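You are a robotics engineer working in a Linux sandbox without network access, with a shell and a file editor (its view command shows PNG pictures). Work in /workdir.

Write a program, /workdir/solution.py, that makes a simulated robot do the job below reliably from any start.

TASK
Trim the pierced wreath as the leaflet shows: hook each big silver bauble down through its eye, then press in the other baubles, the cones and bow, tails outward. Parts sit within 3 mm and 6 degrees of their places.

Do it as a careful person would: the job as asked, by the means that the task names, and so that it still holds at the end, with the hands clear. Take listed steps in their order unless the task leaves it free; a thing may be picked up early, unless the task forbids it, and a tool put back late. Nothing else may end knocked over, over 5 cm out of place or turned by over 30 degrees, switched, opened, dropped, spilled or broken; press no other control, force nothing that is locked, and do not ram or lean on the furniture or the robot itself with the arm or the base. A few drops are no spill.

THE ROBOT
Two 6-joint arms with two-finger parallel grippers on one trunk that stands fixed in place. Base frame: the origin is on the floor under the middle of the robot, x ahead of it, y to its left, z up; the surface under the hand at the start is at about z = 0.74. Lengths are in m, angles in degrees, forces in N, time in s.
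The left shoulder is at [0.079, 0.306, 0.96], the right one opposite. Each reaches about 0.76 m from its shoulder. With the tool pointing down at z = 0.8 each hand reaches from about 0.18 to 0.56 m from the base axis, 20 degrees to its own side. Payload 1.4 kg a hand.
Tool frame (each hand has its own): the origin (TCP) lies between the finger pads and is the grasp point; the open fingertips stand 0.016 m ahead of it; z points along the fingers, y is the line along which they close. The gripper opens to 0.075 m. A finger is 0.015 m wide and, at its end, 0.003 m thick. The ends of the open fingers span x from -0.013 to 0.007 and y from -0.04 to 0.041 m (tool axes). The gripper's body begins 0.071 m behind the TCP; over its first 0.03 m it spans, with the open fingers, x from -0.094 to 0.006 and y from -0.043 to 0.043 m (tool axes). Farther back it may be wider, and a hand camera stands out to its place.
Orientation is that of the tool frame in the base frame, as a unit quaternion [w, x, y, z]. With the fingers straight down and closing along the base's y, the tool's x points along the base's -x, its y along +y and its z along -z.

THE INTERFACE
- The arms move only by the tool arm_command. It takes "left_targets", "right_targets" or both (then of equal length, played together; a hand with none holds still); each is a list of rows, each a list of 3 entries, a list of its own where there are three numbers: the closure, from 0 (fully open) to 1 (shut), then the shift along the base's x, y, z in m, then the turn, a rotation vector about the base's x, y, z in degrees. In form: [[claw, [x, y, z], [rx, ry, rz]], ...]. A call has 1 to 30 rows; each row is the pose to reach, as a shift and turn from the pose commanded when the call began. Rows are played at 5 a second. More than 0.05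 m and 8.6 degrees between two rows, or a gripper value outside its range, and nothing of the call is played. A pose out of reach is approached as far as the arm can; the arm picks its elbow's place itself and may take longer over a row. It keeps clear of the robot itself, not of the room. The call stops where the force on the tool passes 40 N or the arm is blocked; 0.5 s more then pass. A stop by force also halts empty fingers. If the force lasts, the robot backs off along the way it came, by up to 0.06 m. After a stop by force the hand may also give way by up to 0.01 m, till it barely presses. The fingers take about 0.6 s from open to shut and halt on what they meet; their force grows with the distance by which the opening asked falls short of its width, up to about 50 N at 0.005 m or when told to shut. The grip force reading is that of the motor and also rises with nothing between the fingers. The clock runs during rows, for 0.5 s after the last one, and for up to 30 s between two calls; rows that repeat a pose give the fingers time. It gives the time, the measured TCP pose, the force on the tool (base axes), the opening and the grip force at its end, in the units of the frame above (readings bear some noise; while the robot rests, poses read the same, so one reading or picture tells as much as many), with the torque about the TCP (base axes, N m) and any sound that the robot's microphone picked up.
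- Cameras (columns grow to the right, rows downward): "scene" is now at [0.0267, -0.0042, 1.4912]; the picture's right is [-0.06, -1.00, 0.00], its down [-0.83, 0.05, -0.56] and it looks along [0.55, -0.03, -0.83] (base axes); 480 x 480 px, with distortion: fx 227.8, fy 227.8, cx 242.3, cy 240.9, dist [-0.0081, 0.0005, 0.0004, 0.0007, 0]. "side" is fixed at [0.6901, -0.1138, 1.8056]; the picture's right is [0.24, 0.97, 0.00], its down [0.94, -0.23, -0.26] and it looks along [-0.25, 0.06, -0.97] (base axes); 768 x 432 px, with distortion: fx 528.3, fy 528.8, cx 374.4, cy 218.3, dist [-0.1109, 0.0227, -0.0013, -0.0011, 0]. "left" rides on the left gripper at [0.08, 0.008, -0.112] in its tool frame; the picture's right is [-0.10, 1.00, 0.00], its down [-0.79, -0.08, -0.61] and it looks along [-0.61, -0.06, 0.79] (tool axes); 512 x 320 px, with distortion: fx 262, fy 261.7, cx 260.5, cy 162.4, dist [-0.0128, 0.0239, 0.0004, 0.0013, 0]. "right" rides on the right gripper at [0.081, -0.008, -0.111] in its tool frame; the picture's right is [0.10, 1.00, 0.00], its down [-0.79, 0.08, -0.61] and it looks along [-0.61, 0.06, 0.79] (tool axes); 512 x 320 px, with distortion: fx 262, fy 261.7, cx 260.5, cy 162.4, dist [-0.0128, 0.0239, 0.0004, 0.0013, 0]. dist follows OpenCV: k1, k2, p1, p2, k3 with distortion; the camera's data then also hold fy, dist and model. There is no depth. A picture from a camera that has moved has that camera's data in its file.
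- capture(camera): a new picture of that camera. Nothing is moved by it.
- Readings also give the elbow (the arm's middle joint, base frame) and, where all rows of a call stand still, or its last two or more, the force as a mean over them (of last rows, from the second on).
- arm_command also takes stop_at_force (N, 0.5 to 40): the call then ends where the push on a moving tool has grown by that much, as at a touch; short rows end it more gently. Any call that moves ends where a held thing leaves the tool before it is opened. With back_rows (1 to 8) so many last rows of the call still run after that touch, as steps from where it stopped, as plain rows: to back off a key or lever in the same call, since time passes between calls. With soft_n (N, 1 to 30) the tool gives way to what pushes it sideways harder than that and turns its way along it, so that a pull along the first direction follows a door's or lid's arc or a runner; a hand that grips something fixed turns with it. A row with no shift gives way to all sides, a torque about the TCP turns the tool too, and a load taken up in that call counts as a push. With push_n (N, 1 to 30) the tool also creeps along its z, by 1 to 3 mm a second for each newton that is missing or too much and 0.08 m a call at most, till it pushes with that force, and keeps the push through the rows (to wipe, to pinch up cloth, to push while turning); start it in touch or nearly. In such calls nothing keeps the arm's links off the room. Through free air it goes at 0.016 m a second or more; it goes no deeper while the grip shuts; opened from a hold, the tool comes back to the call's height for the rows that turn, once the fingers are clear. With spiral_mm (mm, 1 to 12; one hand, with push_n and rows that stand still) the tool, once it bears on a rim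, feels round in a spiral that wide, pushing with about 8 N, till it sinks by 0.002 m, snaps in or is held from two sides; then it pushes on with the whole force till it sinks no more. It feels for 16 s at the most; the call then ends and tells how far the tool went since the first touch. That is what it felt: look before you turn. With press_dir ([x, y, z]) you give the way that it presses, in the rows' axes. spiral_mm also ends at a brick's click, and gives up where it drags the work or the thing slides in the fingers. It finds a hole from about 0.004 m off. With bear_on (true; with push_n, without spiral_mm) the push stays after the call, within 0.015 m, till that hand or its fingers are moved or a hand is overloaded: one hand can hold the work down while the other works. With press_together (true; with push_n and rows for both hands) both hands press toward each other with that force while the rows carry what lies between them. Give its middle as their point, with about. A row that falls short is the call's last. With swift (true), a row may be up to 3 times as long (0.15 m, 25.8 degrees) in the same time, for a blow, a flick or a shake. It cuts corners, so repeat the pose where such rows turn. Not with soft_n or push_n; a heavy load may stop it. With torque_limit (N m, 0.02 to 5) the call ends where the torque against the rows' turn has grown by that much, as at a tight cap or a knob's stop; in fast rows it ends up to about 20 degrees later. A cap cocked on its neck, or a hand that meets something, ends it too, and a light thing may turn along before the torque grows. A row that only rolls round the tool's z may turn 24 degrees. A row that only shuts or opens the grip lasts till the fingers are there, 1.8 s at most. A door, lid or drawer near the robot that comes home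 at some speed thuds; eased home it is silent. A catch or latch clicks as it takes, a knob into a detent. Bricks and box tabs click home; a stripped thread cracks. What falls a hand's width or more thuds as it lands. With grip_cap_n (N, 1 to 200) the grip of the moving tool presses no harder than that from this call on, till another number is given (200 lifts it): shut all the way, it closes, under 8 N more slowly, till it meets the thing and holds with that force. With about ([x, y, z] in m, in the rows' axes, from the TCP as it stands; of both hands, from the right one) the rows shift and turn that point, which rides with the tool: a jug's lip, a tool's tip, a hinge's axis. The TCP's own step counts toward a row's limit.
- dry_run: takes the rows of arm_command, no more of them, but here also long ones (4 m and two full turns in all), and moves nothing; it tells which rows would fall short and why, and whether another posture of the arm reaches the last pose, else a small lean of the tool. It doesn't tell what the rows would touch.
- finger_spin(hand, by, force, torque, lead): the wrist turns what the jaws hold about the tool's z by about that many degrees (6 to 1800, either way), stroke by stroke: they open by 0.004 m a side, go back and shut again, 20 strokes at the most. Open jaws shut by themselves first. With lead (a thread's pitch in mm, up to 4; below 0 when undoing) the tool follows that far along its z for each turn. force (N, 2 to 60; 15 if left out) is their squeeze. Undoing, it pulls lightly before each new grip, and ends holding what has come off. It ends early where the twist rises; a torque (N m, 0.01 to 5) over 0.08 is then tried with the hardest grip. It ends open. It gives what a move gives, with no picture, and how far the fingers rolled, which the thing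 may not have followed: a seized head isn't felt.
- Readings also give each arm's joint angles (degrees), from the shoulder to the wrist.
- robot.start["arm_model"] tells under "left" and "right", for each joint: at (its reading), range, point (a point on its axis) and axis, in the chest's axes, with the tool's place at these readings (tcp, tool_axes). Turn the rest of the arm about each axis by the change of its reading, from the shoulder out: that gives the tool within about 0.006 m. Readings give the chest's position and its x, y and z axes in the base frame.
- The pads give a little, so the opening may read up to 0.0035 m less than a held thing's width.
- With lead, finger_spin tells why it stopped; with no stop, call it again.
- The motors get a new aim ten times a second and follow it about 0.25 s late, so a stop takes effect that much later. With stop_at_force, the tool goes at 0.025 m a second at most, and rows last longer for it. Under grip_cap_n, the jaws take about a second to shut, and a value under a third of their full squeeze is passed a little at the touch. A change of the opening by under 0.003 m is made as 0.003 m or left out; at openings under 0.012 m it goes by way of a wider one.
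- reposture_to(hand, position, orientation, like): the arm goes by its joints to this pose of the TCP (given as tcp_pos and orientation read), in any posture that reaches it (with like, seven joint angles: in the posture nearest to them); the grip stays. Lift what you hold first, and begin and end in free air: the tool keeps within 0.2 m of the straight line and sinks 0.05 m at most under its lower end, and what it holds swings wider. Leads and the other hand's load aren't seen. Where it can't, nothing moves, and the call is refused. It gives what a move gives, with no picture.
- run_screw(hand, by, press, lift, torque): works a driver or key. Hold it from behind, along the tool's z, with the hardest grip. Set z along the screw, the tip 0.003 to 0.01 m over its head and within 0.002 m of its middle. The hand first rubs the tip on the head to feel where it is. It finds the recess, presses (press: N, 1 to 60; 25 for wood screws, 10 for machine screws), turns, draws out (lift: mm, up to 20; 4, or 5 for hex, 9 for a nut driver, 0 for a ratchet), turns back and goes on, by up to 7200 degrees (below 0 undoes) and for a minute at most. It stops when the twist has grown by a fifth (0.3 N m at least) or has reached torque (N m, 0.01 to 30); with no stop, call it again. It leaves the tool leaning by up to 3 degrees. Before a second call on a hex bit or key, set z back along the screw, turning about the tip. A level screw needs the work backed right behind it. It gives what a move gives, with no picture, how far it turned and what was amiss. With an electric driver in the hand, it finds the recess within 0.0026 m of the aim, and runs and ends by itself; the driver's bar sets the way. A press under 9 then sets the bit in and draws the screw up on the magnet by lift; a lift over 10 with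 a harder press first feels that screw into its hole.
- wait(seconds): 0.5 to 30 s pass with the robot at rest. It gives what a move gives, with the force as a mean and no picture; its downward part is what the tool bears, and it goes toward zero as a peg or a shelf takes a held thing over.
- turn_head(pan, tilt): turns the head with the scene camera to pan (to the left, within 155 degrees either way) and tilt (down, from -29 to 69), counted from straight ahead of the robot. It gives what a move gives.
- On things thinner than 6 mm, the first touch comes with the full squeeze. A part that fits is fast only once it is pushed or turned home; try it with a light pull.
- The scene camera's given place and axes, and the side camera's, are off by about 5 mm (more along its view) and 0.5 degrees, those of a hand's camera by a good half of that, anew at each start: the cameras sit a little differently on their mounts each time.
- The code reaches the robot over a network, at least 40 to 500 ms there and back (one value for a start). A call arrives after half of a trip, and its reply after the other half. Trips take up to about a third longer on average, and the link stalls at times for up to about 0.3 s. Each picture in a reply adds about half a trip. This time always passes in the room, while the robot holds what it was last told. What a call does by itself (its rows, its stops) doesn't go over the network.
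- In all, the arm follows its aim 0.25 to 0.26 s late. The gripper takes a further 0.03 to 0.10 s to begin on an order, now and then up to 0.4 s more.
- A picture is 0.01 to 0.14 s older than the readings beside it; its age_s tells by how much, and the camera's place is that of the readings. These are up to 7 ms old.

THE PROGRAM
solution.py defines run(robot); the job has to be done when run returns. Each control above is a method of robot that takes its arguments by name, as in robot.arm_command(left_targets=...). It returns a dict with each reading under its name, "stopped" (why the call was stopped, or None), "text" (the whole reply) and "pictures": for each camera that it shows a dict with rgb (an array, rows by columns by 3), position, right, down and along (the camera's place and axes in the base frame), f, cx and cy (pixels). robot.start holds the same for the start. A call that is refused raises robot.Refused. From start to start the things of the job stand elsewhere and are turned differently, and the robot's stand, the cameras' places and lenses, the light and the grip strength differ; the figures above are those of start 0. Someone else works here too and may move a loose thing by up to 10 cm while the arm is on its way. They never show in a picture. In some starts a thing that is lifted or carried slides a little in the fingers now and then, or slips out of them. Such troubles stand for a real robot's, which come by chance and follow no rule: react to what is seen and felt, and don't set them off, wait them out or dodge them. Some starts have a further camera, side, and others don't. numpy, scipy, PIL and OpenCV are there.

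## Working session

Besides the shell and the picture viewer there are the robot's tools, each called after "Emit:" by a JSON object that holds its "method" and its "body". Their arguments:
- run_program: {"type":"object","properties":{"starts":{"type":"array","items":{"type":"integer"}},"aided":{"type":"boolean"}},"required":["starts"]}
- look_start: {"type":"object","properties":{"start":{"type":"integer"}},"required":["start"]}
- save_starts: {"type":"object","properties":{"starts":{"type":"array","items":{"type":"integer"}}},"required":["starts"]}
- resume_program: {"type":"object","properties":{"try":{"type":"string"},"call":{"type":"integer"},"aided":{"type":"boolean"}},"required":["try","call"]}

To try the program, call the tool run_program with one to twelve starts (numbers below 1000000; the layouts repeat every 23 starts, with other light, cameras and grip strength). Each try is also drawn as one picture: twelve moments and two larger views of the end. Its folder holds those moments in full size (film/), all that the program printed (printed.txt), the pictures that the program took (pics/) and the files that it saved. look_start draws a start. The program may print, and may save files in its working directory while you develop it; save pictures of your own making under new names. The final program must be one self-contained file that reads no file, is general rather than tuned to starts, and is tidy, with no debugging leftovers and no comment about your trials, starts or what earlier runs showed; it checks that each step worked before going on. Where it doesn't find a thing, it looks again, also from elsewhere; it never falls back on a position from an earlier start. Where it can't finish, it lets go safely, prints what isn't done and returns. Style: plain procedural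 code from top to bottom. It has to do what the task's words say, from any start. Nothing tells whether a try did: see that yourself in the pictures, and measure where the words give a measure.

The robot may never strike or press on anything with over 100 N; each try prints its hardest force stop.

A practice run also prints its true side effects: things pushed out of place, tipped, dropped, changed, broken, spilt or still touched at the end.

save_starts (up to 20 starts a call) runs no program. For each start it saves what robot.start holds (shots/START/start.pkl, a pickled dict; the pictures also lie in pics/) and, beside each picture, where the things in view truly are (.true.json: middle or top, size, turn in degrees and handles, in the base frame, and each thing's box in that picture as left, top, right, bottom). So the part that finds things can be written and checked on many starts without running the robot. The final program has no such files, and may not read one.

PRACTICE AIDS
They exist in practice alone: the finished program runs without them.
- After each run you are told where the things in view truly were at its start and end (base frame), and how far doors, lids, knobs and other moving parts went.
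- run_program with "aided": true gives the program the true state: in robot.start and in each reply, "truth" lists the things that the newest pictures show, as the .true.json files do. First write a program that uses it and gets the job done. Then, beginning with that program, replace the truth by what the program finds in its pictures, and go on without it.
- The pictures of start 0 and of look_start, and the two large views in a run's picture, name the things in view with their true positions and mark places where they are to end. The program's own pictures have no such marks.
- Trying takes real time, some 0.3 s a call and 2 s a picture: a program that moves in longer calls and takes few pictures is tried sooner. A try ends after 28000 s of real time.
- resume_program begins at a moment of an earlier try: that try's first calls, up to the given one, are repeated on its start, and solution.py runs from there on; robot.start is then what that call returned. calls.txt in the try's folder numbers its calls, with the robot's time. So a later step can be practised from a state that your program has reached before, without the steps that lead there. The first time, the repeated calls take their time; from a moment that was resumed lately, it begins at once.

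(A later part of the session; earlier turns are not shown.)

```bash
cd /workdir; cat src/c_room.py src/d_shapes.py src/e_fit.py
```

```text
# ---------------------------------------------------------------- the table

LEAFLET_LEAN = 29 * DEG
LEAFLET_SIZE = np.array([0.155, 0.212])
BOARD_TOP = 0.7675
BOARDS = {"left": ([-0.035, 0.29], np.array([0.1205, 0.0705])), "right": ([-0.012, -0.295], np.array([0.1505, 0.0705]))}
DIMPLES = np.array([[-0.075, 0.025], [0, 0.025], [0.075, 0.025]])


def fit_plate(views, centre, lean, size, span, cell):
    """Shift and turn a light rectangle about the vertical till its outline has the most contrast."""
    along = np.linspace(-0.95, 0.95, 16)[:, None]
    sides = [(np.array(normal), np.array(normal[::-1])) for normal in ((1, 0), (-1, 0), (0, 1), (0, -1))]
    edge = np.vstack([(normal + along * tangent) * size for normal, tangent in sides])
    out = np.repeat([normal for normal, _ in sides], len(along), 0) * 1.2 * cell
    outline = carry(lean, np.c_[np.vstack([edge - out, edge + out]), np.zeros(2 * len(edge))])
    steps = np.arange(-span, span + cell / 2, cell)
    shifts = np.array(list(itertools.product(steps, steps, [0])))
    best = (-np.inf, centre)
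    for angle in steps[::2] / 0.35:
        T = centre @ turn(2, angle)
        merit = np.zeros(len(shifts))
        for view in views:
            pixels = project(view, carry(T, outline) + shifts[:, None])
            inside, outside = np.split(np.log(sample(view.rgb, pixels).sum(-1)), 2, 1)
            shown = np.minimum(*np.split(sample(view.free, pixels), 2, 1))
            merit += (np.clip(inside - outside, -0.1, 0.3) * shown).sum(1)
        best = max(best, (merit.max(), shifted(T, shifts[merit.argmax()])), key=lambda pair: pair[0])
    return best[1]


def find_leaflet(view):
    """The leaflet leans back behind the wreath; the space behind it is kept clear of too."""
    lean = turn(1, LEAFLET_LEAN - np.pi / 2) @ pose([LEAFLET_SIZE[0], 0, 0])
    foot = pose([world.wreath[0, 3] + 0.21, world.wreath[1, 3], TABLE])
    foot = fit_plate([view], foot, lean, LEAFLET_SIZE, 0.08, 0.005)
    world.boxes["leaflet"] = (foot @ lean @ pose([0, 0, -0.06]), np.r_[LEAFLET_SIZE + 0.008, 0.068])


def find_board(name, overview, views):
    """The perforated board on one side of the wreath."""
    beside, size = BOARDS[name]
    top = pose([*world.wreath[:2, 3] + beside, BOARD_TOP])
    top = fit_plate([overview], top, np.eye(4), size, 0.08, 0.005)
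    top = fit_plate(views, top, np.eye(4), size, 0.014, 0.002)
    world.boxes[name] = (shifted(top, -0.03 * UP), np.r_[size + 0.001, 0.03])


def survey(arm):
    """Pictures that show each spot on the arm's side of the table at least twice."""
    side, middle = np.sign(arm.shoulder[1]), world.wreath[:3, 3]
    spots = np.array([[middle[0] + x, middle[1] + side * y, TABLE] for x in np.arange(-0.23, 0.33, 0.03)
                      for y in np.arange(-0.03, 0.54, 0.03)])
    spots = spots[(distance_to_wreath(spots) > 0) & (distance_to_box(spots, world.boxes["leaflet"]) > 0)]
    wanted, views = np.full(len(spots), 2.0), []
    while len(views) < 10 and (wanted > 0).mean() > 0.04:
        targets = spots[random.choice(len(spots), 4000, p=(wanted + 0.01) / (wanted + 0.01).sum())]
        q, cameras = (column[:200] for column in standpoints(arm, targets, 0.27, 0.42, 50 * DEG))
        merit = np.array([np.minimum(shown_well(arm.view, spots, camera), wanted).sum() for camera in cameras])
        views.append(look_from_best(arm, q, 6 * merit / merit.max()))
        wanted = np.maximum(wanted - shown_well(views[-1], spots, views[-1].pose), 0)
    return views


def shown_well(view, spots, camera):
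    sight = camera[:3, 3] - spots
    passing = spots + sight * ((TRUNK[0][2, 3] - TABLE) / sight[:, 2:])
    return (seen(view, spots, camera) & (norm(sight) < 0.48) & (unit(sight)[:, 2] > 0.6)
            & (distance_to_box(passing, TRUNK) > 0.01)) * 1.0


# ---------------------------------------------------------------- the parts' shapes, in mm and upright as they end

def globe(count):
    k = np.arange(count) + 0.5
    z = 1 - 2 * k / count
    return polar(np.sqrt(1 - z * z), k * np.pi * (3 - np.sqrt(5)), z)


def lathe(profile, count=24):
    return np.vstack([polar(radius, np.arange(count) * 2 * np.pi / count, z) for radius, z in profile])


def rounded_box(half, radius):
    return np.sign(globe(150)) * (np.array(half) - radius) + globe(150) * radius


def beads(start, end, count, radius):
    return np.c_[np.linspace(start, end, count), np.full(count, radius)]


def in_metres(kind, materials, importance, probes, solids, wires=(), **lengths):
    """A shape: convex solids and thin wires with their materials, probes of its colours and spheres that fill it."""
    return Record(kind=kind, materials=materials, importance=np.array(importance),
                  probes=[(name, np.array(points) * MM, weight) for name, points, weight in probes],
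                  solids=[solid * MM for solid in solids], wires=[wire * MM for wire in wires],
                  **{name: np.array(length) * MM for name, length in lengths.items()})


def small_bauble(kind, radius):
    return in_metres(kind, [kind] * 2, [0.2, 1], [(kind, np.linspace([0, 0, -25], [0, 0, -31], 4), 1)],
                     [globe(800) * radius, lathe([(5.1, -19), (5.1, -30.8)])], radius=radius, core=23.5,
                     marks=[[0, 0, -31]], spheres=[[0, 0, 0, 21], [0, 0, -22, 5], [0, 0, -26.5, 5.4]])


def big_bauble():
    eye, arc = turn(1, 114 * DEG), np.linspace(0.5, 2 * np.pi - 0.5, 24)
    ring = carry(eye, np.c_[0 * arc, 5.44 * np.sin(arc), 40.8 - 5.44 * np.cos(arc)])
    cap = carry(eye, np.linspace([0, 0, 32], [0, 0, 36], 3))
    return in_metres("silver", ["silver", "silver", "wire"], [0.1, 0.5, 1], [("wire", np.vstack([ring[::2], cap]), 1)],
                     [globe(800) * 28.45, carry(eye, lathe([(4.7, 28), (4.7, 34.9)]))], [ring], radius=28.45, core=31,
                     marks=ring[[12]], spheres=np.vstack([[0, 0, 0, 28.5], [28, 0, -12.5, 5],
                                                          np.c_[ring[::3], np.full(8, 0.8)]]))


def hook():
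    legs = [np.linspace([-9, 0, -3], [-9, 0, -37], 18), np.linspace([9, 0, -3], [9, 0, -15.5], 9)]
    corners = np.array([[x, 0, z] for x in (-1, 1) for z in (-1, 1)])
    return in_metres("hook", ["bead", "wire", "wire"], [0.5, 1, 1],
                     [("bead", corners * 4.7, 0.7), ("wire", legs[0][3::2], 1), ("wire", legs[1][3::2], 0.4)],
                     [rounded_box([6.15, 3.95, 6.15], 1.7)], legs, radius=0, core=8, marks=[legs[0][-1], legs[1][-1]],
                     spheres=np.vstack([np.c_[corners * 2.4, np.full(4, 4)], beads(*legs[0][[0, -1]], 10, 0.7),
                                        beads(*legs[1][[0, -1]], 4, 0.7)]))


def stem(top, end):
    return lathe([(2.1, top), (2.1, end + 1.3), (1.1, end)], 12)


def cone():
    body = lathe([(8.9, -15), (12.3, -10), (13.5, -4), (13.3, 3), (11.6, 10), (8.3, 17), (5, 22), (1.5, 25)])
    return in_metres("cone", ["cone", "stem"], [0.3, 1],
                     [("cone", lathe([(7, -12), (10, 0), (7, 12), (1, 21)], 5), 1),
                      ("stem", np.linspace([0, 0, -18], [0, 0, -34], 6), 1)],
                     [body, stem(-15, -34.8)], radius=0, core=13, marks=[[0, 0, -35]],
                     spheres=np.vstack([[[0, 0, -3, 13], [0, 0, 4, 12.5], [0, 0, 13, 9.5], [0, 0, 20, 5]],
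                                        beads([0, 0, -18], [0, 0, -32.7], 5, 2.1)]))


def bow():
    """The tails point along x; the knot with its stem lies 8 mm behind the middle."""
    def mirrored(points):
        return np.vstack([points, np.array(points) * [1, -1, 1, 1][:len(points[0])]])

    loop = np.array([[-7, 8.6, 6.6], [-19.2, 14.4, 6.6], [4.7, 25.7, 11.1], [-24.3, 25.9, 11.1], [6.5, 35.1, 9.1],
                     [-28.9, 35.3, 9.1], [7, 36.2, 0.2], [-29.3, 37.6, 0.2], [5.2, 31.8, -6.8], [-26.3, 31.7, -6.8],
                     [0.6, 5.5, -2.3], [-16.2, 5.8, -2.3]])
    inner = np.array([[-3.9, 0.2, -5], [44, 14, -5.8], [32.8, 22, -5.8], [-1.2, 7.5, -5]])
    outer = np.array([[1.6, 14.8, -5], [36, 34.2, -5.8], [32.8, 22, -5.8], [-1.2, 7.5, -5]])
    ribbon = mirrored([[-8, 0, 0], [-11, 20, 4], [-2, 33, 5], [-21, 30, 5], [10, 8, -5], [24, 14, -5], [40, 15, -5],
                       [35, 27, -5]])
    gaps = mirrored([[38, 0, -5], [54, 18, -5], [28, 42, -5], [-10, 48, 0], [-40, 28, 0], [-32, 0, 0]])
    spheres = mirrored([[-11, 0, 0, 7], [-5, 0, 0, 7], [-9, 13, -1, 5.5], [-6, 21, 1, 7], [-14, 21, 1, 7],
                        [-2, 30, 2, 8.5], [-20, 30, 2, 8.5], [8, 11, -6.5, 1.5], [16, 17, -6.5, 2], [24, 11, -6.5, 2],
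                        [26, 23, -6.5, 2], [42, 15, -6.5, 2], [35, 32, -6.5, 2]])
    return in_metres("bow", ["bow", "stem"] + ["bow"] * 6, [1] * 8,
                     [("bow", ribbon, 2), ("bow", gaps, -1), ("stem", np.linspace([-8, 0, -13], [-8, 0, -27], 4), 0.3)],
                     [rounded_box([9.9, 7, 7], 3) - [8, 0, 0], stem(-6, -31.7) - [8, 0, 0]]
                     + [piece * [1, side, 1] for side in (1, -1) for piece in (loop, inner, outer)], radius=0, core=32,
                     marks=[[-8, 0, -31], [44, 0, 0]],
                     spheres=np.vstack([spheres, beads([-8, 0, -12], [-8, 0, -29.6], 5, 2.1)]))


SHAPES = {shape.kind: shape for shape in (big_bauble(), hook(), small_bauble("red", 20.3), small_bauble("gold", 20.9),
                                          cone(), bow())}


# ---------------------------------------------------------------- fitting shapes to pictures

VIEW_NOISE = np.array([0.7, 0.7, 0.4])
DIMPLE_HEIGHT = 0.7905


def between(value, low, high):
    return np.clip((value - low) / (high - low), 0, 1)


def cue(view, name):
    """How much each pixel looks like one of the parts' materials, from 0 to 1."""
    if name not in view.cues:
        R, G, B = np.log(cv2.GaussianBlur(view.rgb, (0, 0), 0.7)).transpose(2, 0, 1)
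        light = cv2.GaussianBlur(np.log(view.rgb.mean(2)), (0, 0), 0.6)
        if name == "wire":
            box = np.ones((5, 5), np.uint8)
            ridges = [cv2.morphologyEx(light, way, box) for way in (cv2.MORPH_TOPHAT, cv2.MORPH_BLACKHAT)]
            likeness = between(np.maximum(*ridges), 0.05, 0.2)
        elif name == "cone":
            rough = np.clip(np.abs(light - cv2.GaussianBlur(light, (0, 0), 1.8)) * 2000, 0, 255).astype(np.uint8)
            likeness = (between(cv2.medianBlur(rough, 5) / 2000, 0.007, 0.025) * between(light, 5.2, 4.7)
                        * between(R - G, 0.19, 0.29) * between(R - G, 0.7, 0.55) * between(R + B - 2 * G, -0.25, -0.1))
        else:
            likeness = {"red": between(R + B - 2 * G, 0.25, 0.9),
                        "bow": between(R + B - 2 * G, 0.18, 0.4),
                        "gold": between(G - B, 0.4, 0.58) * between(R - G, 0.08, 0.16) * between(R - G, 0.7, 0.55),
                        "bead": between(B - R, 0.2, 0.55),
                        "stem": between(G - 0.85 * R - 0.15 * B, -0.04, 0.08),
                        "silver": between(B - R, -0.35, -0.15) * between(light, 4.3, 4.8)}[name]
        view.cues[name] = (likeness * view.free).astype(np.float32)
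    return view.cues[name]


def unhidden(eye, points, parts=()):
    """Whether none of the given parts' spheres and no fixed thing stands between the eye and each point."""
    steps = np.array([1, 5, 10, 16, 24, 34, 48, 70, 100, 140])[:, None] * MM
    on_the_way = points[..., None, :] + unit(eye - points)[..., None, :] * steps
    return distance_to_room(on_the_way.reshape(-1, 3), parts, MM).reshape(on_the_way.shape[:-1]).min(-1) > 0


def outline(shape, view, T):
    """Points on the outline of a shape at the pose T, their normals in the picture and their pieces' numbers."""
    hulls, rows = [], []
    for piece in shape.solids:
        pixels = project(view, carry(T, piece))
        ring = cv2.convexHull(pixels.astype(np.float32), returnPoints=False)[:, 0]
        ring = np.r_[ring, ring[0]]
        sides = np.diff(pixels[ring], axis=0)
        normals, run = unit(sides)[:, ::-1] * [1, -1], np.r_[0, np.cumsum(norm(sides))]
        at = np.arange(1, run[-1], max(2, run[-1] / 80))
        side = np.searchsorted(run, at) - 1
        share = ((at - run[side]) / norm(sides)[side])[:, None]
        rows.append((piece[ring[side]] * (1 - share) + piece[ring[side + 1]] * share, normals[side]))
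        hulls.append((normals, (normals * pixels[ring[:-1]]).sum(1)))
    for wire in shape.wires:
        rows.append((wire, unit(np.gradient(project(view, carry(T, wire)), axis=0))[:, ::-1] * [1, -1]))
    points, normals = (np.concatenate(column) for column in zip(*rows))
    pieces = np.repeat(np.arange(len(rows)), [len(row[0]) for row in rows])
    pixels, outer = project(view, carry(T, points)), np.ones(len(points), bool)
    for k, (sides, limits) in enumerate(hulls):
        outer &= (pieces == k) | ((pixels @ sides.T - limits).max(1) > 1.2)
    return points[outer], normals[outer], pieces[outer]


def find_edges(part, view, T, reach):
    """Match the visible outline of a part at the pose T to edges and thin lines in the picture."""
    shape = part.shape
    points, normals, pieces = outline(shape, view, T)
    if len(points):
        shown = seen(view, carry(T, points)) & unhidden(view.pose[:3, 3], carry(T, points), part_spheres(part))
        points, normals, pieces = points[shown], normals[shown], pieces[shown]
    if len(points) < 8:
        return None
    pixels = project(view, carry(T, points))
    slide, inside, outside, middle = edge_profiles(view.rgb, pixels, normals, reach + 1.5)
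    light = middle.mean((1, 2))[:, None]
    strength = norm(inside - outside)[:, 3:-3] / light / 1.7
    merit = np.minimum(strength, 0.12 + 0.2 * strength) / 0.15
    for name in set(shape.materials) - {"silver", "wire"}:
        own = np.array(shape.materials)[pieces] == name
        if own.any():
            _, within, beyond, _ = edge_profiles(cue(view, name), pixels[own], normals[own], reach + 1.5)
            merit[own] *= np.clip(2 * (within[:, 2:-4] - beyond[:, 4:-2]), 0.05, 1)
    wire = pieces >= len(shape.solids)
    before, after, on = inside[wire, :-6], outside[wire, 6:], middle[wire, 3:-3]
    strength[wire] = (norm(2 * on - before - after) - 0.8 * norm(before - after)) / light[wire] / 3.4
    merit[wire] = np.clip(strength[wire], 0, 0.1 + 0.2 * strength[wire]) / 0.1
    slide = slide[3:-3]
    offset, _, merit = strongest(slide, strength, merit * np.exp(-0.5 * (slide / reach) ** 2))
    return Record(view=view, points=points, normals=normals, pieces=pieces, trust=np.minimum(merit, 1),
                  found=pixels + normals * offset[:, None])


def edge_misses(edges, T):
    return ((project(edges.view, carry(T, edges.points)) - edges.found) * edges.normals).sum(-1)


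def fit_part(part, views, T, stiffness, reaches=(8, 5, 3, 2, 2), prior=None):
    """Refine a part's pose on its outline in the views, in each of which it may be shifted or swollen a little."""
    prior, count = T if prior is None else prior, len(part.shape.materials)
    for reach in reaches:
        matches = [edges for view in views if (edges := find_edges(part, view, T, reach))]
        slips = np.zeros((len(matches), 3))
        for _ in range(3):
            normal, gradient, couplings = stiffness.copy(), stiffness @ difference(T, prior), []
            for edges, slip in zip(matches, slips):
                misses = edge_misses(edges, nudged(T, SMALL_STEPS))
                J = np.c_[(misses[1:] - misses[0]).T / 1e-5, edges.normals, edges.pieces < len(part.shape.solids)]
                edges.miss = misses[0] + J[:, 6:] @ slip
                weighted = J.T * edges.trust / (1 + (2.5 * edges.miss / reach) ** 2)
                H, g = weighted @ J, weighted @ misses[0]
                own = np.linalg.inv(H[6:, 6:] + np.diag(VIEW_NOISE ** -2))
                normal += H[:6, :6] - H[:6, 6:] @ own @ H[6:, :6]
                gradient += g[:6] - H[:6, 6:] @ own @ g[6:]
                couplings.append((own, H[6:, :6], g[6:]))
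            step = -np.linalg.solve(normal, gradient)
            T, slips = nudged(T, step), [-own @ (g + H @ step) for own, H, g in couplings]
    met, expected = np.zeros((2, count))
    for edges in matches:
        met += np.bincount(edges.pieces, (edges.trust > 0.2) & (np.abs(edges.miss) < 1.2), count)
        expected += np.bincount(edges.pieces, minlength=count)
    return Record(pose=T, covariance=np.linalg.inv(normal), met=met, expected=expected, matches=matches, slips=slips)


def probe_merit(shape, views, T):
    """How well the colours agree with the shape at each of the poses T."""
    merit = np.zeros(len(T))
    for view in views:
        centres = project(view, T[:, None, :3, 3])
        radius = shape.core * view.focal[0] / norm(T[0, :3, 3] - view.pose[:3, 3])
        for name, points, weight in shape.probes:
            pixels = project(view, carry(T, points))
            likeness = cv2.GaussianBlur(cv2.dilate(cue(view, name), np.ones((1 + 2 * (name == "wire"),) * 2)), (0, 0), 1)
            counted = norm(pixels - centres) > radius if norm(points).min() > shape.core else 1
            merit += weight * (sample(likeness - 0.3 * view.free, pixels) * counted).mean(1)
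    heights = carry(T, shape.spheres[:, :3])[..., 2] - shape.spheres[:, 3]
    return merit / len(views) - np.maximum(TABLE - 0.002 - heights.min(1), 0) / 0.02 - heights[:, -1] / 0.3


def likely_poses(shape, views, centre, spread):
    """A few distinct poses near a centre that agree best with the colours in the views."""
    T = pose(centre + random.normal(size=(12000, 3)) * spread / 2, Rotation.random(12000, random).as_matrix())
    merit = probe_merit(shape, views, T)
    for keep, angle in ((150, 14), (80, 10), (40, 7), (20, 5), (12, 3), (6, 0)):
        marks, chosen = carry(T, shape.marks), []
        for i in np.argsort(-merit)[:600]:
            if len(chosen) < keep and (norm(marks[chosen] - marks[i]).max(-1, initial=0) > 0.006).all():
                chosen.append(i)
        T = T[chosen]
        if not angle:
            return T
        steps = random.normal(size=(len(T), 2400 // keep, 6)) * np.repeat([spread * angle / 14, angle * DEG], 3)
        trials = nudged(T[:, None], steps * (np.arange(steps.shape[1]) > 0)[:, None])
        merits = probe_merit(shape, views, trials.reshape(-1, 4, 4)).reshape(len(T), -1)
        T, merit = trials[np.arange(len(T)), merits.argmax(1)], merits.max(1)


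def votes(shape, views, centres):
    """How well a blob of the shape's colour and size shows at each centre, over the views that can see it."""
    around = polar(1, np.arange(8) * np.pi / 4)[:, :2]
    total, count = np.zeros((2, len(centres)))
    for view in views:
        pixels, distance = project(view, centres), norm(centres - view.pose[:3, 3])
        shown = seen(view, centres)
        if shown.any():
            shown[shown] = unhidden(view.pose[:3, 3], centres[shown] + UP * shape.core / 2)
        offsets = around * (shape.core * view.focal[0] / distance)[:, None, None]
        likeness = cv2.GaussianBlur(cue(view, shape.materials[0]), (0, 0), 1.5)
        inner, middle, outer = (sample(likeness, pixels[:, None] + k * offsets).mean(1) for k in (0.3, 0.65, 1.5))
        weight = shown * np.minimum(0.3 / distance, 1.5) ** 2
        total, count = total + weight * ((inner + middle) / 2 - 0.7 * outer), count + weight
    return total / (count + 0.3)


def grid(low, high, cell):
    return np.stack(np.meshgrid(*map(np.arange, low, high, [cell] * 3), indexing="ij"), -1).reshape(-1, 3)


def spring(shift, angle):
    return np.diag(np.r_[np.ones(3) * shift, np.ones(3) * angle] ** -2.0)


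def edge_field(view):
    """The direction of the edges in a picture, as the cosine and sine of twice their normal's angle."""
    if "edges" not in view.cues:
        image = cv2.GaussianBlur(np.log(view.rgb), (0, 0), 0.8)
        dx, dy = (cv2.Sobel(image, -1, *order, scale=0.125) for order in ((1, 0), (0, 1)))
        xx, yy, xy = (cv2.GaussianBlur(product.mean(2), (0, 0), 0.7) for product in (dx * dx, dy * dy, dx * dy))
        view.cues["edges"] = np.dstack([xx - yy, 2 * xy]) * (view.free / (xx + yy + 0.012 ** 2))[..., None]
    return view.cues["edges"]


def rim_votes(shape, views, centres):
    """How well the rim of a ball shows around each of a set of centres."""
    total = np.zeros(len(centres))
    for view in views:
        pixels = project(view, ball_rims(view.pose[:3, 3], centres, shape.radius))
        x, y = unit(np.roll(pixels, 1, 1) - np.roll(pixels, -1, 1)).transpose(2, 0, 1)
        total += (sample(edge_field(view), pixels) * np.dstack([y * y - x * x, -2 * x * y])).sum(-1).mean(1)
    return total / len(views)


def search_part(part, views, centre):
    """The best fit of a part that lies near a centre, turned any way."""
    shape = part.shape
    if shape.kind == "silver":
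        centres = np.vstack([grid(np.r_[centre[:2] - 0.034, z], np.r_[centre[:2] + 0.034, z + MM], 1.5 * MM)
                             for z in (TABLE + shape.radius, DIMPLE_HEIGHT)])
        centre = centres[(rim_votes(shape, views, centres) + 0.3 * votes(shape, views, centres)).argmax()]
    else:
        centres = grid(centre - 0.024, centre + 0.024, 0.004)
        centre = centres[votes(shape, views, centres).argmax()]
        if shape.radius:
            centres = grid(centre - 0.012, centre + 0.012, 1.5 * MM)
            centre = centres[rim_votes(shape, views, centres).argmax()]
    return fit_any_way(part, views, centre)


def fit_any_way(part, views, centre):
    shape = part.shape
    starts = likely_poses(shape, views, centre, 0 if shape.radius else shape.core / 4)
    fits = [fit_part(part, views, T, spring(0.005, 0.2), (5, 3, 2)) for T in starts]
    if shape.kind == "silver":
        level = [pose(centre) @ turn(2, heading(carry(T, shape.marks)[0] - centre)) for T in starts[:3]]
        fits = [fit_part(part, views, T, spring(0.005, [2 * DEG, 2 * DEG, 0.2]), (5, 3, 2)) for T in level] + fits
    merits = [(fit.met - 0.4 * fit.expected) @ shape.importance - 2 * rank for rank, fit in enumerate(fits)]
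    return fits[np.argmax(merits)]
```

```bash
cd /workdir; cat src/f_find.py src/g_hands.py src/h_plan.py
```

```text
# ---------------------------------------------------------------- finding the parts

def blob_rays(shape, view):
    """Rays through the spots in a picture that look most like the shape."""
    likeness = cue(view, shape.materials[0])
    size = shape.core * view.focal[0] / (view.pose[2, 3] - TABLE) * 0.45
    blobs = cv2.GaussianBlur(likeness, (0, 0), size) - 0.8 * cv2.GaussianBlur(likeness, (0, 0), 2 * size)
    peaks = np.argwhere((blobs == cv2.dilate(blobs, np.ones((9, 9)))) & (blobs > 0.06))
    peaks = peaks[np.argsort(-blobs[tuple(peaks.T)])[:8]]
    return rays(view, peaks[:, ::-1]) if len(peaks) else np.zeros((0, 3))


def likely_centres(shape, views):
    """Distinct points over the table at which the views agree on a blob like the shape, and their votes."""
    heights, centres = TABLE + shape.core / 2 + np.arange(0, 0.045, 0.004), []
    for view in views:
        sight = blob_rays(shape, view)
        sight = sight[sight[:, 2] < -0.3]
        centres += list((view.pose[:3, 3] + sight * (heights[:, None, None] - view.pose[2, 3]) / sight[:, 2:]).reshape(-1, 3))
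    centres = np.array(centres).reshape(-1, 3)
    centres = centres[(np.abs(centres - world.wreath[:3, 3]) < [0.36, 0.58, 1]).all(1)]
    centres = centres[distance_to_room(centres, []) > shape.core / 3 - 0.004]
    merit, chosen = votes(shape, views, centres), []
    for i in np.argsort(-merit):
        if merit[i] > 0.08 and (norm(centres[chosen, :2] - centres[i, :2]) > shape.core + 0.012).all():
            chosen.append(i)
    return centres[chosen], merit[chosen]


def best_views(views, centre, count=4):
    """The nearest views that show a point."""
    views = [view for view in views if seen(view, centre[None])[0]
             and unhidden(view.pose[:3, 3], centre[None] + 0.01 * UP)[0]]
    return sorted(views, key=lambda view: norm(view.pose[:3, 3] - centre))[:count]


def new_part(kind, T):
    return Record(kind=kind, shape=SHAPES[kind], pose=T, holder=None, in_hand=None, views=[], place=None, failures=0)


def share_met(fit):
    """How much of a part's outline was found where the fit has it."""
    return fit.met.sum() / (fit.expected.sum() + 20)


def missing(kind):
    return sum(place == kind for place, _ in PLACES) - sum(part.kind == kind for part in world.parts)


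def is_new(part):
    return all(norm(part.pose[:3, 3] - other.pose[:3, 3]) > 0.4 * (part.shape.core + other.shape.core) + 0.008
               for other in world.parts if other is not part and not other.holder)


def find_parts(views):
    """Add the missing parts that the views show clearly; gives those that they only hint at, likeliest first."""
    doubtful = []
    for kind in ("red", "gold", "bow", "silver", "cone", "hook"):
        found = []
        for centre, vote in zip(*likely_centres(SHAPES[kind], views)) if missing(kind) else ():
            part = new_part(kind, pose(centre))
            if len(found) < missing(kind) + 4 and is_new(part) and (near := best_views(views, centre)):
                fit = search_part(part, near, centre)
                part.pose = fit.pose
                found.append((share_met(fit) + vote / 2, part))
        for merit, part in sorted(found, key=lambda pair: -pair[0]):
            print("  candidate", kind, part.pose[:3, 3] * 1e3, "%.2f" % merit, missing(kind), is_new(part))  #D
            if missing(kind) and is_new(part):
                (world.parts if merit > CLEAR.get(kind, 0.9) else doubtful).append(part)
    return doubtful


CLEAR = {"silver": 1.02, "hook": 0.85}


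def look_closely(part):
    """A picture of a part from near by and from a side from which it has not been seen yet."""
    centre, shape, choices = part.pose[:3, 3], part.shape, []
    marks = carry(part.pose, np.vstack([shape.marks * 0.9, [0, 0, 0]])) + 0.004 * UP
    own, others = placed(part.pose, shape.spheres[shape.spheres[:, 3] > 0.01]), part_spheres(part)
    for arm in world.arms.values():
        q, cameras = standpoints(arm, centre, 0.12 + 3 * shape.core, 0.4, 55 * DEG)
        eyes = cameras[:, :3, 3]
        merit = -norm(eyes - centre) / 0.05 - 1.5 * is_parked(arm)
        if part.views:
            earlier = unit(np.array([view.pose[:3, 3] for view in part.views]) - centre)
            merit += 4 * np.minimum(norm(unit(eyes - centre)[:, None] - earlier).min(1), 0.6)
        best = np.argsort(-merit)[:80]
        shown = [(unhidden(eye, marks, others) & in_sight(eye, marks, own)).mean() for eye in eyes[best]]
        if len(best):
            choices.append((arm, q[best], merit[best] + 4 * np.array(shown)))
    for arm, q, merit in sorted(choices, key=lambda choice: -choice[2].max()):
        try:
            make_way(arm, q[merit.argmax()])
            part.views = part.views[-3:] + [look_from_best(arm, q, merit, 0.015)]
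            return
        except Trouble as trouble:
            print(trouble)
    raise Trouble(f"the {part.kind} part cannot be looked at")


def settled(shape, T):
    """A fitted pose laid exactly on the table or a board, where it nearly is so."""
    if shape.kind == "hook" and abs(T[2, 1]) > np.cos(12 * DEG):
        T = nudged(T, np.r_[0, 0, 0, np.cross(T[:3, 1] * np.sign(T[2, 1]), UP)])
    spheres = placed(T, shape.spheres)
    gap = (spheres[:, 2] - spheres[:, 3]).min() - support(T[None, :3, 3])[0][0]
    return shifted(T, -gap * UP) if abs(gap) < 2.5 * MM else T


def examine(part):
    """Look at a part till its pose is certain; tells whether it is there at all."""
    part.views = []
    look_closely(part)
    for count in range(2, 6):
        look_closely(part)
        fit = search_part(part, part.views, part.pose[:3, 3])
        telling = fit.met[part.shape.importance == 1].sum()
        print("  examine", part.kind, fit.pose[:3, 3] * 1e3, "z", fit.pose[:3, 2], fit.met, fit.expected, dev_truth(part))  #D
        if share_met(fit) < 0.45:
            if count > 2:
                return False
            continue
        part.pose = settled(part.shape, fit.pose)
        if part.kind in ("red", "gold") and telling < 12 and fit.pose[2, 3] > BOARD_TOP + 0.015 and count > 2:
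            part.pose = pose(fit.pose[:3, 3])
            break
        if share_met(fit) > 0.6 and telling >= 20 and telling > 0.5 * fit.expected[part.shape.importance == 1].sum():
            break
    return share_met(fit) >= 0.45


def check_neighbours(part):
    """Make sure in the close pictures of a part that the loose parts around it are still where they were."""
    for other in list(world.parts):
        if other is not part and other.place is None and not other.holder and norm(other.pose[:3, 3] - part.pose[:3, 3]) < 0.15:
            fit = fit_part(other, part.views, other.pose, spring(0.002, 0.05), (5, 3, 2))
            if len(fit.matches) > 1 and share_met(fit) > 0.6:
                other.pose = fit.pose
            elif fit.expected.sum() > 100 and share_met(fit) < 0.25:
                print("  neighbour gone", other.kind, other.pose[:3, 3], fit.met, fit.expected)  #D
                forget(other)
    find_parts(part.views)


def forget(part):
    world.parts = [other for other in world.parts if other is not part]


def search_table(arms):
    """Survey the table on the given arms' sides, find the boards and then all parts that are missing."""
    views = []
    for arm in world.arms.values():
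        park(arm)
    overview = look()
    for arm in arms:
        own = survey(arm)
        find_board(arm.name, overview, own)
        views += own
        park(arm)
    world.floor = TABLE
    for part in find_parts(views):
        if missing(part.kind) and is_new(part) and examine(part) and is_new(part):
            world.parts.append(part)


# ---------------------------------------------------------------- fine moves

JOINT_SETS = np.array(list(itertools.product((False, True), repeat=6)))[1:]


def creep(arm, waypoints, rest=2):
    """Pass through close joint waypoints by shifting the aim as far as each joint has to go."""
    aims, q = [arm.aim], arm.q
    for goal in waypoints:
        moving = np.abs(goal - q) > 0.02 * DEG
        way = np.where(moving, np.sign(goal - q), arm.way)
        aim = np.where(way == arm.way, aims[-1] + (goal - q) * moving, goal + friction_lag(arm, goal, 0.85 * way))
        aims += ramp(arm, aims[-1], aim, 0.4)
        arm.way, q = way, np.where(moving, goal, q)
    play(arm, aims[1:] + aims[-1:] * rest)


def miss_at(arm, goal, point):
    """The step from the tool to the pose goal, taken at a point that is given in the tool frame."""
    return difference(goal @ pose(point), tool_of(arm) @ pose(point))


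def steer(arm, goal, point=np.zeros(3), slack=(0.6 * MM, 0.6 * MM, 1.2 * MM)):
    """Bring the tool finely to a pose. Joints stick and slip, so only those move that are worth it."""
    weights = 2 / np.r_[slack, np.full(3, DEG)]
    for _ in range(7):
        miss = miss_at(arm, goal, point) * weights
        if norm(miss[:3]) < 2 and norm(miss[3:]) < 3:
            return True
        A = jacobian(arm, arm.q, carry(tool_of(arm), point[None])[0]) * weights[:, None] * DEG
        parts = A * JOINT_SETS[:, None, :]
        steps = np.linalg.solve(np.swapaxes(parts, 1, 2) @ parts + 2 * np.eye(6), (miss @ parts)[..., None])[..., 0]
        doubt = JOINT_SETS * (0.06 ** 2 + 0.12 ** 2 * (np.sign(steps) != arm.way))
        costs = ((steps @ A.T - miss) ** 2).sum(1) + 2 * (steps ** 2).sum(1) + doubt @ (A ** 2).sum(0)
        creep(arm, [arm.q + steps[costs.argmin()] * DEG], 3)
    return False


def glide(arm, goal, step=0.004):
    """Move the tool on a straight line to a pose nearby."""
    start = tool_of(arm)
    change = difference(goal, start)
    count = int(max(norm(change[:3]) / step, norm(change[3:]) * 0.1 / step)) + 1
    line = joints_for(arm, nudged(start, np.linspace(0, 1, count + 1)[:, None] * change), backlash(arm))
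    if joint_room(line).min() < -DEG:
        raise Trouble(f"the {arm.name} arm cannot go straight on")
    creep(arm, line[1:] - line[0] + arm.q)


def bear(arm, force, point):
    """Press with a force at a point of the tool, by aiming as far beyond as the soft joints need."""
    J = jacobian(arm, arm.q, carry(tool_of(arm), point[None])[0])
    give = J[:3].T @ force / STIFFNESS
    arm.way = np.sign(give)
    aim = np.clip(arm.q + give + friction_lag(arm, arm.q, np.clip(give / DEG, -1, 1)), *LIMITS)
    aims = ramp(arm, arm.aim, aim, 0.3)
    play(arm, aims + aims[-1:] * 3)


def relax(arm):
    """Take all force off the tool."""
    bear(arm, np.zeros(3), np.zeros(3))


# ---------------------------------------------------------------- planning grips

TIP, TIP_HALF = 16 * MM, 7.2 * MM
PLAY, RELEASE = 4.5 * MM, 2 * MM
APPROACH = 0.045
# How high each part's origin lies over the wreath's top when it is home, and how it lies on the table.
SEATS = {"silver": [0, 0, 22.2], "hook": [9, 0, 16], "red": [0, 0, 20.3], "gold": [0, 0, 20.3], "cone": [0, 0, 15],
         "bow": [8, 0, 9]}
LYING = {"silver": [], "hook": [turn(0, 90 * DEG), turn(0, -90 * DEG)], "red": [turn(1, 58 * DEG)],
         "gold": [turn(1, 58 * DEG)], "cone": [turn(1, 90 * DEG)], "bow": [turn(1, 26 * DEG)]}
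HOOK_HEADING = 120 * DEG


def seat(kind, angle, spin):
    """The pose of a part that is home in the place at an angle of the wreath, turned by spin."""
    return world.wreath @ pose(polar(HOLE_CIRCLE, angle * DEG)) @ turn(2, spin) @ pose(np.array(SEATS[kind]) * MM)


def goals(place):
    """The poses in which a part may end in its place."""
    kind, angle = PLACES[place]
    if kind == "silver":
        spins = heading(polar(1, PLACES[place + 3][1] * DEG) - polar(1, angle * DEG))
    else:
        spins = {"hook": HOOK_HEADING, "bow": angle * DEG}.get(kind, np.arange(24) * 15 * DEG)
    return seat(kind, angle, np.atleast_1d(spins))


def pinches(frames, width, depth, up=None):
    """Grips that close along the y axes of frames, with the fingertips reaching by depth past their origins."""
    count = len(frames)
    G = frames @ turn(1, random.uniform(-np.pi, np.pi, count)) @ turn(2, np.pi * random.integers(2, size=count))
    rise = np.tile(-UP, (count, 1)) if up is None else np.array(up) @ G[:, :3, :3]
    rise = rise * -np.sign(rise[:, 2:])
    along = -TIP_HALF * np.clip(rise[:, 0] / 0.42, -1, 1)
    height = random.uniform(*depth, count) * MM - along * rise[:, 0] - TIP_HALF * np.abs(rise[:, 0])
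    return G @ pose(-(np.c_[along, np.zeros(count), np.full(count, TIP)] + rise * height[:, None])), np.full(count, width)


def sample_grips(shape):
    """Tool poses in a part's frame at which the fingers meet only what they are to hold, and their widths."""
    def at(centre, spins):
        return pose(np.array(centre) * MM) @ turn(2, spins)

    any_way, across = random.uniform(-np.pi, np.pi, 1200), np.full(200, np.pi / 2)
    if shape.radius:
        sets = [pinches(pose(np.zeros(3), Rotation.random(2500, random).as_matrix()), 2 * shape.radius, (6, 11))]
    elif shape.kind == "cone":
        sets = [pinches(at([0, 0, 0], any_way), 0.0265, (6, 10)), pinches(at([0, 0, -24], any_way[:400]), 0.0042, (3, 4))]
    elif shape.kind == "hook":
        sets = [pinches(at([0, 0, -6], across), 0.0194, (3.6, 3.6), [0, 1, 0]),
                pinches(at(random.uniform([0, 0, 0], [5, 0, 3], (600, 3)), 0.0), 0.0079, (4, 6))]
    else:
        sets = [pinches(at([-8, 0, 0], across), 0.0195, (2, 4), UP)]
    G, widths = (np.concatenate(column) for column in zip(*sets))
    fine = np.ones(len(G), bool)
    for gap, back, room in ((0, 0, -1.5 * MM), (2 * PLAY, 0, 0), (2 * PLAY, 0.008, 0), (2 * PLAY, 0.02, 0)):
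        hand = placed(G @ pose(-back * UP), hand_spheres(widths + gap))
        distance = distance_to_spheres(hand[..., :3].reshape(-1, 3), shape.spheres).reshape(len(G), -1)
        fine &= (distance - hand[..., 3]).min(1) > room
    return G[fine], widths[fine]


def support(points):
    """The height of the board or the table under each point, and how far the point is within that top's edge."""
    corners = np.array(list(itertools.product((-1, 1), (-1, 1), (0,))))
    things = [carry(world.boxes[name][0], corners * world.boxes[name][1]) for name in BOARDS]
    things += [part.pose[:3, 3] for part in world.parts if not part.holder]
    things.append(carry(world.wreath, polar(0.16, np.arange(12) * 30 * DEG)))
    hull = cv2.convexHull(np.vstack(things)[:, :2].astype(np.float32))
    heights = np.full(len(points), TABLE)
    within = np.array([cv2.pointPolygonTest(hull, (float(x), float(y)), True) for x, y in points[:, :2]])
    for name in BOARDS:
        local = carry(inverse(world.boxes[name][0]), points)[:, :2]
        inside = (BOARDS[name][1] - np.abs(local)).min(1)
        hollow = norm(local[:, None] - DIMPLES).min(1) - BORES["silver"] if name == "left" else 1
        heights[inside > 0], within[inside > 0] = BOARD_TOP, np.minimum(inside, hollow)[inside > 0]
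    return heights, within


def stations(part):
    """Poses in which a part can be set down to be taken anew: in a free place of the wreath, or lying."""
    kind, shape = part.kind, part.shape
    taken = np.array([other.pose[:3, 3] for other in world.parts if other is not part]).reshape(-1, 3)
    hosts = {"silver": ["silver"], "hook": ["cone", "bow"], "bow": ["cone", "bow"], "cone": ["cone", "bow"]}.get(kind, [])
    poses = [seat(kind, angle, (np.arange(36) + random.uniform()) * 10 * DEG) for host, angle in PLACES if host in hosts
             and (norm(taken - carry(world.wreath, polar(HOLE_CIRCLE, angle * DEG)[None])) > 0.03).all()]
    if kind == "silver" and not part.holder:
        poses.append(pose(part.pose[:3, 3]) @ turn(2, np.arange(24) * 15 * DEG))
    for lying in LYING[kind]:
        count = 4000
        spins = turn(2, random.uniform(-np.pi, np.pi, count) * (kind in ("red", "gold", "cone")))
        T = turn(2, random.uniform(-np.pi, np.pi, count)) @ lying @ spins
        T[:, :2, 3] = world.wreath[:2, 3] + random.uniform([-0.25, -0.48], [0.2, 0.4], (count, 2))
        heights, within = support(T[:, :3, 3])
        T[:, 2, 3] = heights - (carry(lying, shape.spheres[:, :3])[:, 2] - shape.spheres[:, 3]).min()
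        T = T[within > np.where(heights > TABLE, norm(shape.marks).max() * 0.7, 0.005)]
        poses.append(T[room_of(placed(shifted(T, 0.015 * UP), shape.spheres), part, 0.02) > 0.0145][:400])
    return np.concatenate(poses + [np.zeros((0, 4, 4))])


def room_of(spheres, part, far):
    """How far each set of spheres keeps from everything but the table and the given part, up to about far."""
    distance = distance_to_room(spheres[..., :3].reshape(-1, 3), part_spheres(part), far + spheres[..., 3].max(initial=0))
    return (distance.reshape(spheres.shape[:-1]) - spheres[..., 3]).min(-1)


def strain(q):
    """The cost of working at the joint angles q: endless at the joints' limits."""
    room = joint_room(q)
    return np.where(room > 2 * DEG, np.maximum(1 - room / (14 * DEG), 0) ** 2, np.inf)


def crowding(arm, part, T, widths, play):
    """The further cost of tool poses T for what the hand comes near, there and on its way in and out."""
    room, effort = np.full(len(T), 0.006), np.zeros(len(T))
    fingers = hand_spheres(0)[:, 2] > -0.04
    for back, up in ((0, 0), (0.012, 0), (APPROACH, 0), (0.028, 0), (0, 0.02), (0, 0.045)):
        live = np.flatnonzero((room > 0.5 * MM) & np.isfinite(effort))
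        poses = shifted(T[live], up * UP) @ pose(-back * UP)
        effort[live] = np.maximum(effort[live], strain(backward(arm, poses) - arm.errors[:6]))
        hand = placed(poses, hand_spheres(widths[live] + 2 * play[live] * (not up)))
        above = hand[..., 2] - hand[..., 3] - TABLE + np.where(fingers, 0.006 * (widths[live, None] < 0.02), -0.004)
        room[live] = np.min([room[live], above.min(1), room_of(hand[:, fingers], part, 0.006),
                             room_of(hand[:, ~fingers], part, 0.01) - 0.004], 0)
    return np.where(room > 0.5 * MM, 2 * (1 - room / 0.006) ** 2 + 0.5 * effort, np.inf)


def plan(part, place):
    """The cheapest chain of grips and resting poses that takes a part to its place.

    Resting poses and grips are the nodes of a graph; an edge joins them where an arm can make that grip there.
    Only the edges of the most promising chains are checked for room. Gives the first grip and where it leads.
    """
    arms, ends = list(world.arms.values()), goals(place)
    rests = np.concatenate([ends, stations(part), part.pose[None]])
    grips, widths = sample_grips(part.shape)
    if part.holder:
        rests = rests[:-1]
        grips, widths = np.concatenate([grips, inverse(part.in_hand)[None]]), np.r_[widths, part.width]
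    corners = placed(grips, BODY_POINTS[[0, 4, 25, 29, -2, -1]])
    heights = np.einsum("ri,gci->rgc", rests[:, 2, :3], corners[..., :3]) + rests[:, 2, 3, None, None] - corners[..., 3]
    r, g = np.nonzero((heights.min(2) > TABLE) & (rests[:, 2, :3] @ grips[:, :3, 2].T < -0.4))
    tools = rests[r] @ grips[g]
    costs = np.array([strain(backward(arm, tools) - arm.errors[:6]) for arm in arms]) + 1 + 0.6 * (1 + tools[:, 2, 2])
    a, e = np.nonzero(np.isfinite(costs))
    r, g, tools, costs = r[e], g[e], tools[e], costs[a, e] + random.uniform(0, 0.05, len(e))
    nodes, count = len(rests) + a * len(grips) + g, len(rests) + 2 * len(grips)
    start = len(rests) + (1 + (part.holder is arms[1])) * len(grips) - 1 if part.holder else len(rests) - 1
    checked = np.zeros(len(costs), bool)
    for rounds in range(150):
        graph = csr_matrix((np.minimum(costs, 1e3), (r, nodes)), (count, count))
        behind = dijkstra(graph, False, start)
        ahead, following, _ = dijkstra(graph, False, np.arange(len(ends)), True, min_only=True)
        through = costs + np.minimum(behind[r] + ahead[nodes], behind[nodes] + ahead[r])
        if ahead[start] > 100:
            break
        if checked[through < ahead[start] + 1e-6].all():
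            grip = start if part.holder else following[start]
            k, rest = (grip - len(rests)) % len(grips), following[grip]
            print("  plan cost %.2f" % ahead[start], "rounds", rounds, "edges", len(costs), "home", rest < len(ends))  #D
            return Record(arm=arms[(grip - len(rests)) // len(grips)], grip=grips[k], width=widths[k], rest=rests[rest],
                          home=rest < len(ends))
        batch = np.argsort(np.where(checked, np.inf, through))[:80]
        for i, arm in enumerate(arms):
            if len(own := batch[(a[batch] == i) & ~checked[batch]]):
                costs[own] += crowding(arm, part, tools[own], widths[g[own]], np.where(r[own] < len(ends), RELEASE, PLAY))
        checked[batch] = True
    print("  no plan", rounds, "at start", np.isfinite(costs[r == len(rests) - 1]).sum(), (r == len(rests) - 1).sum(), "at goal", np.isfinite(costs[r < len(ends)]).sum(), (r < len(ends)).sum(), "grips", len(grips), "rests", len(rests))  #D
    return None
```

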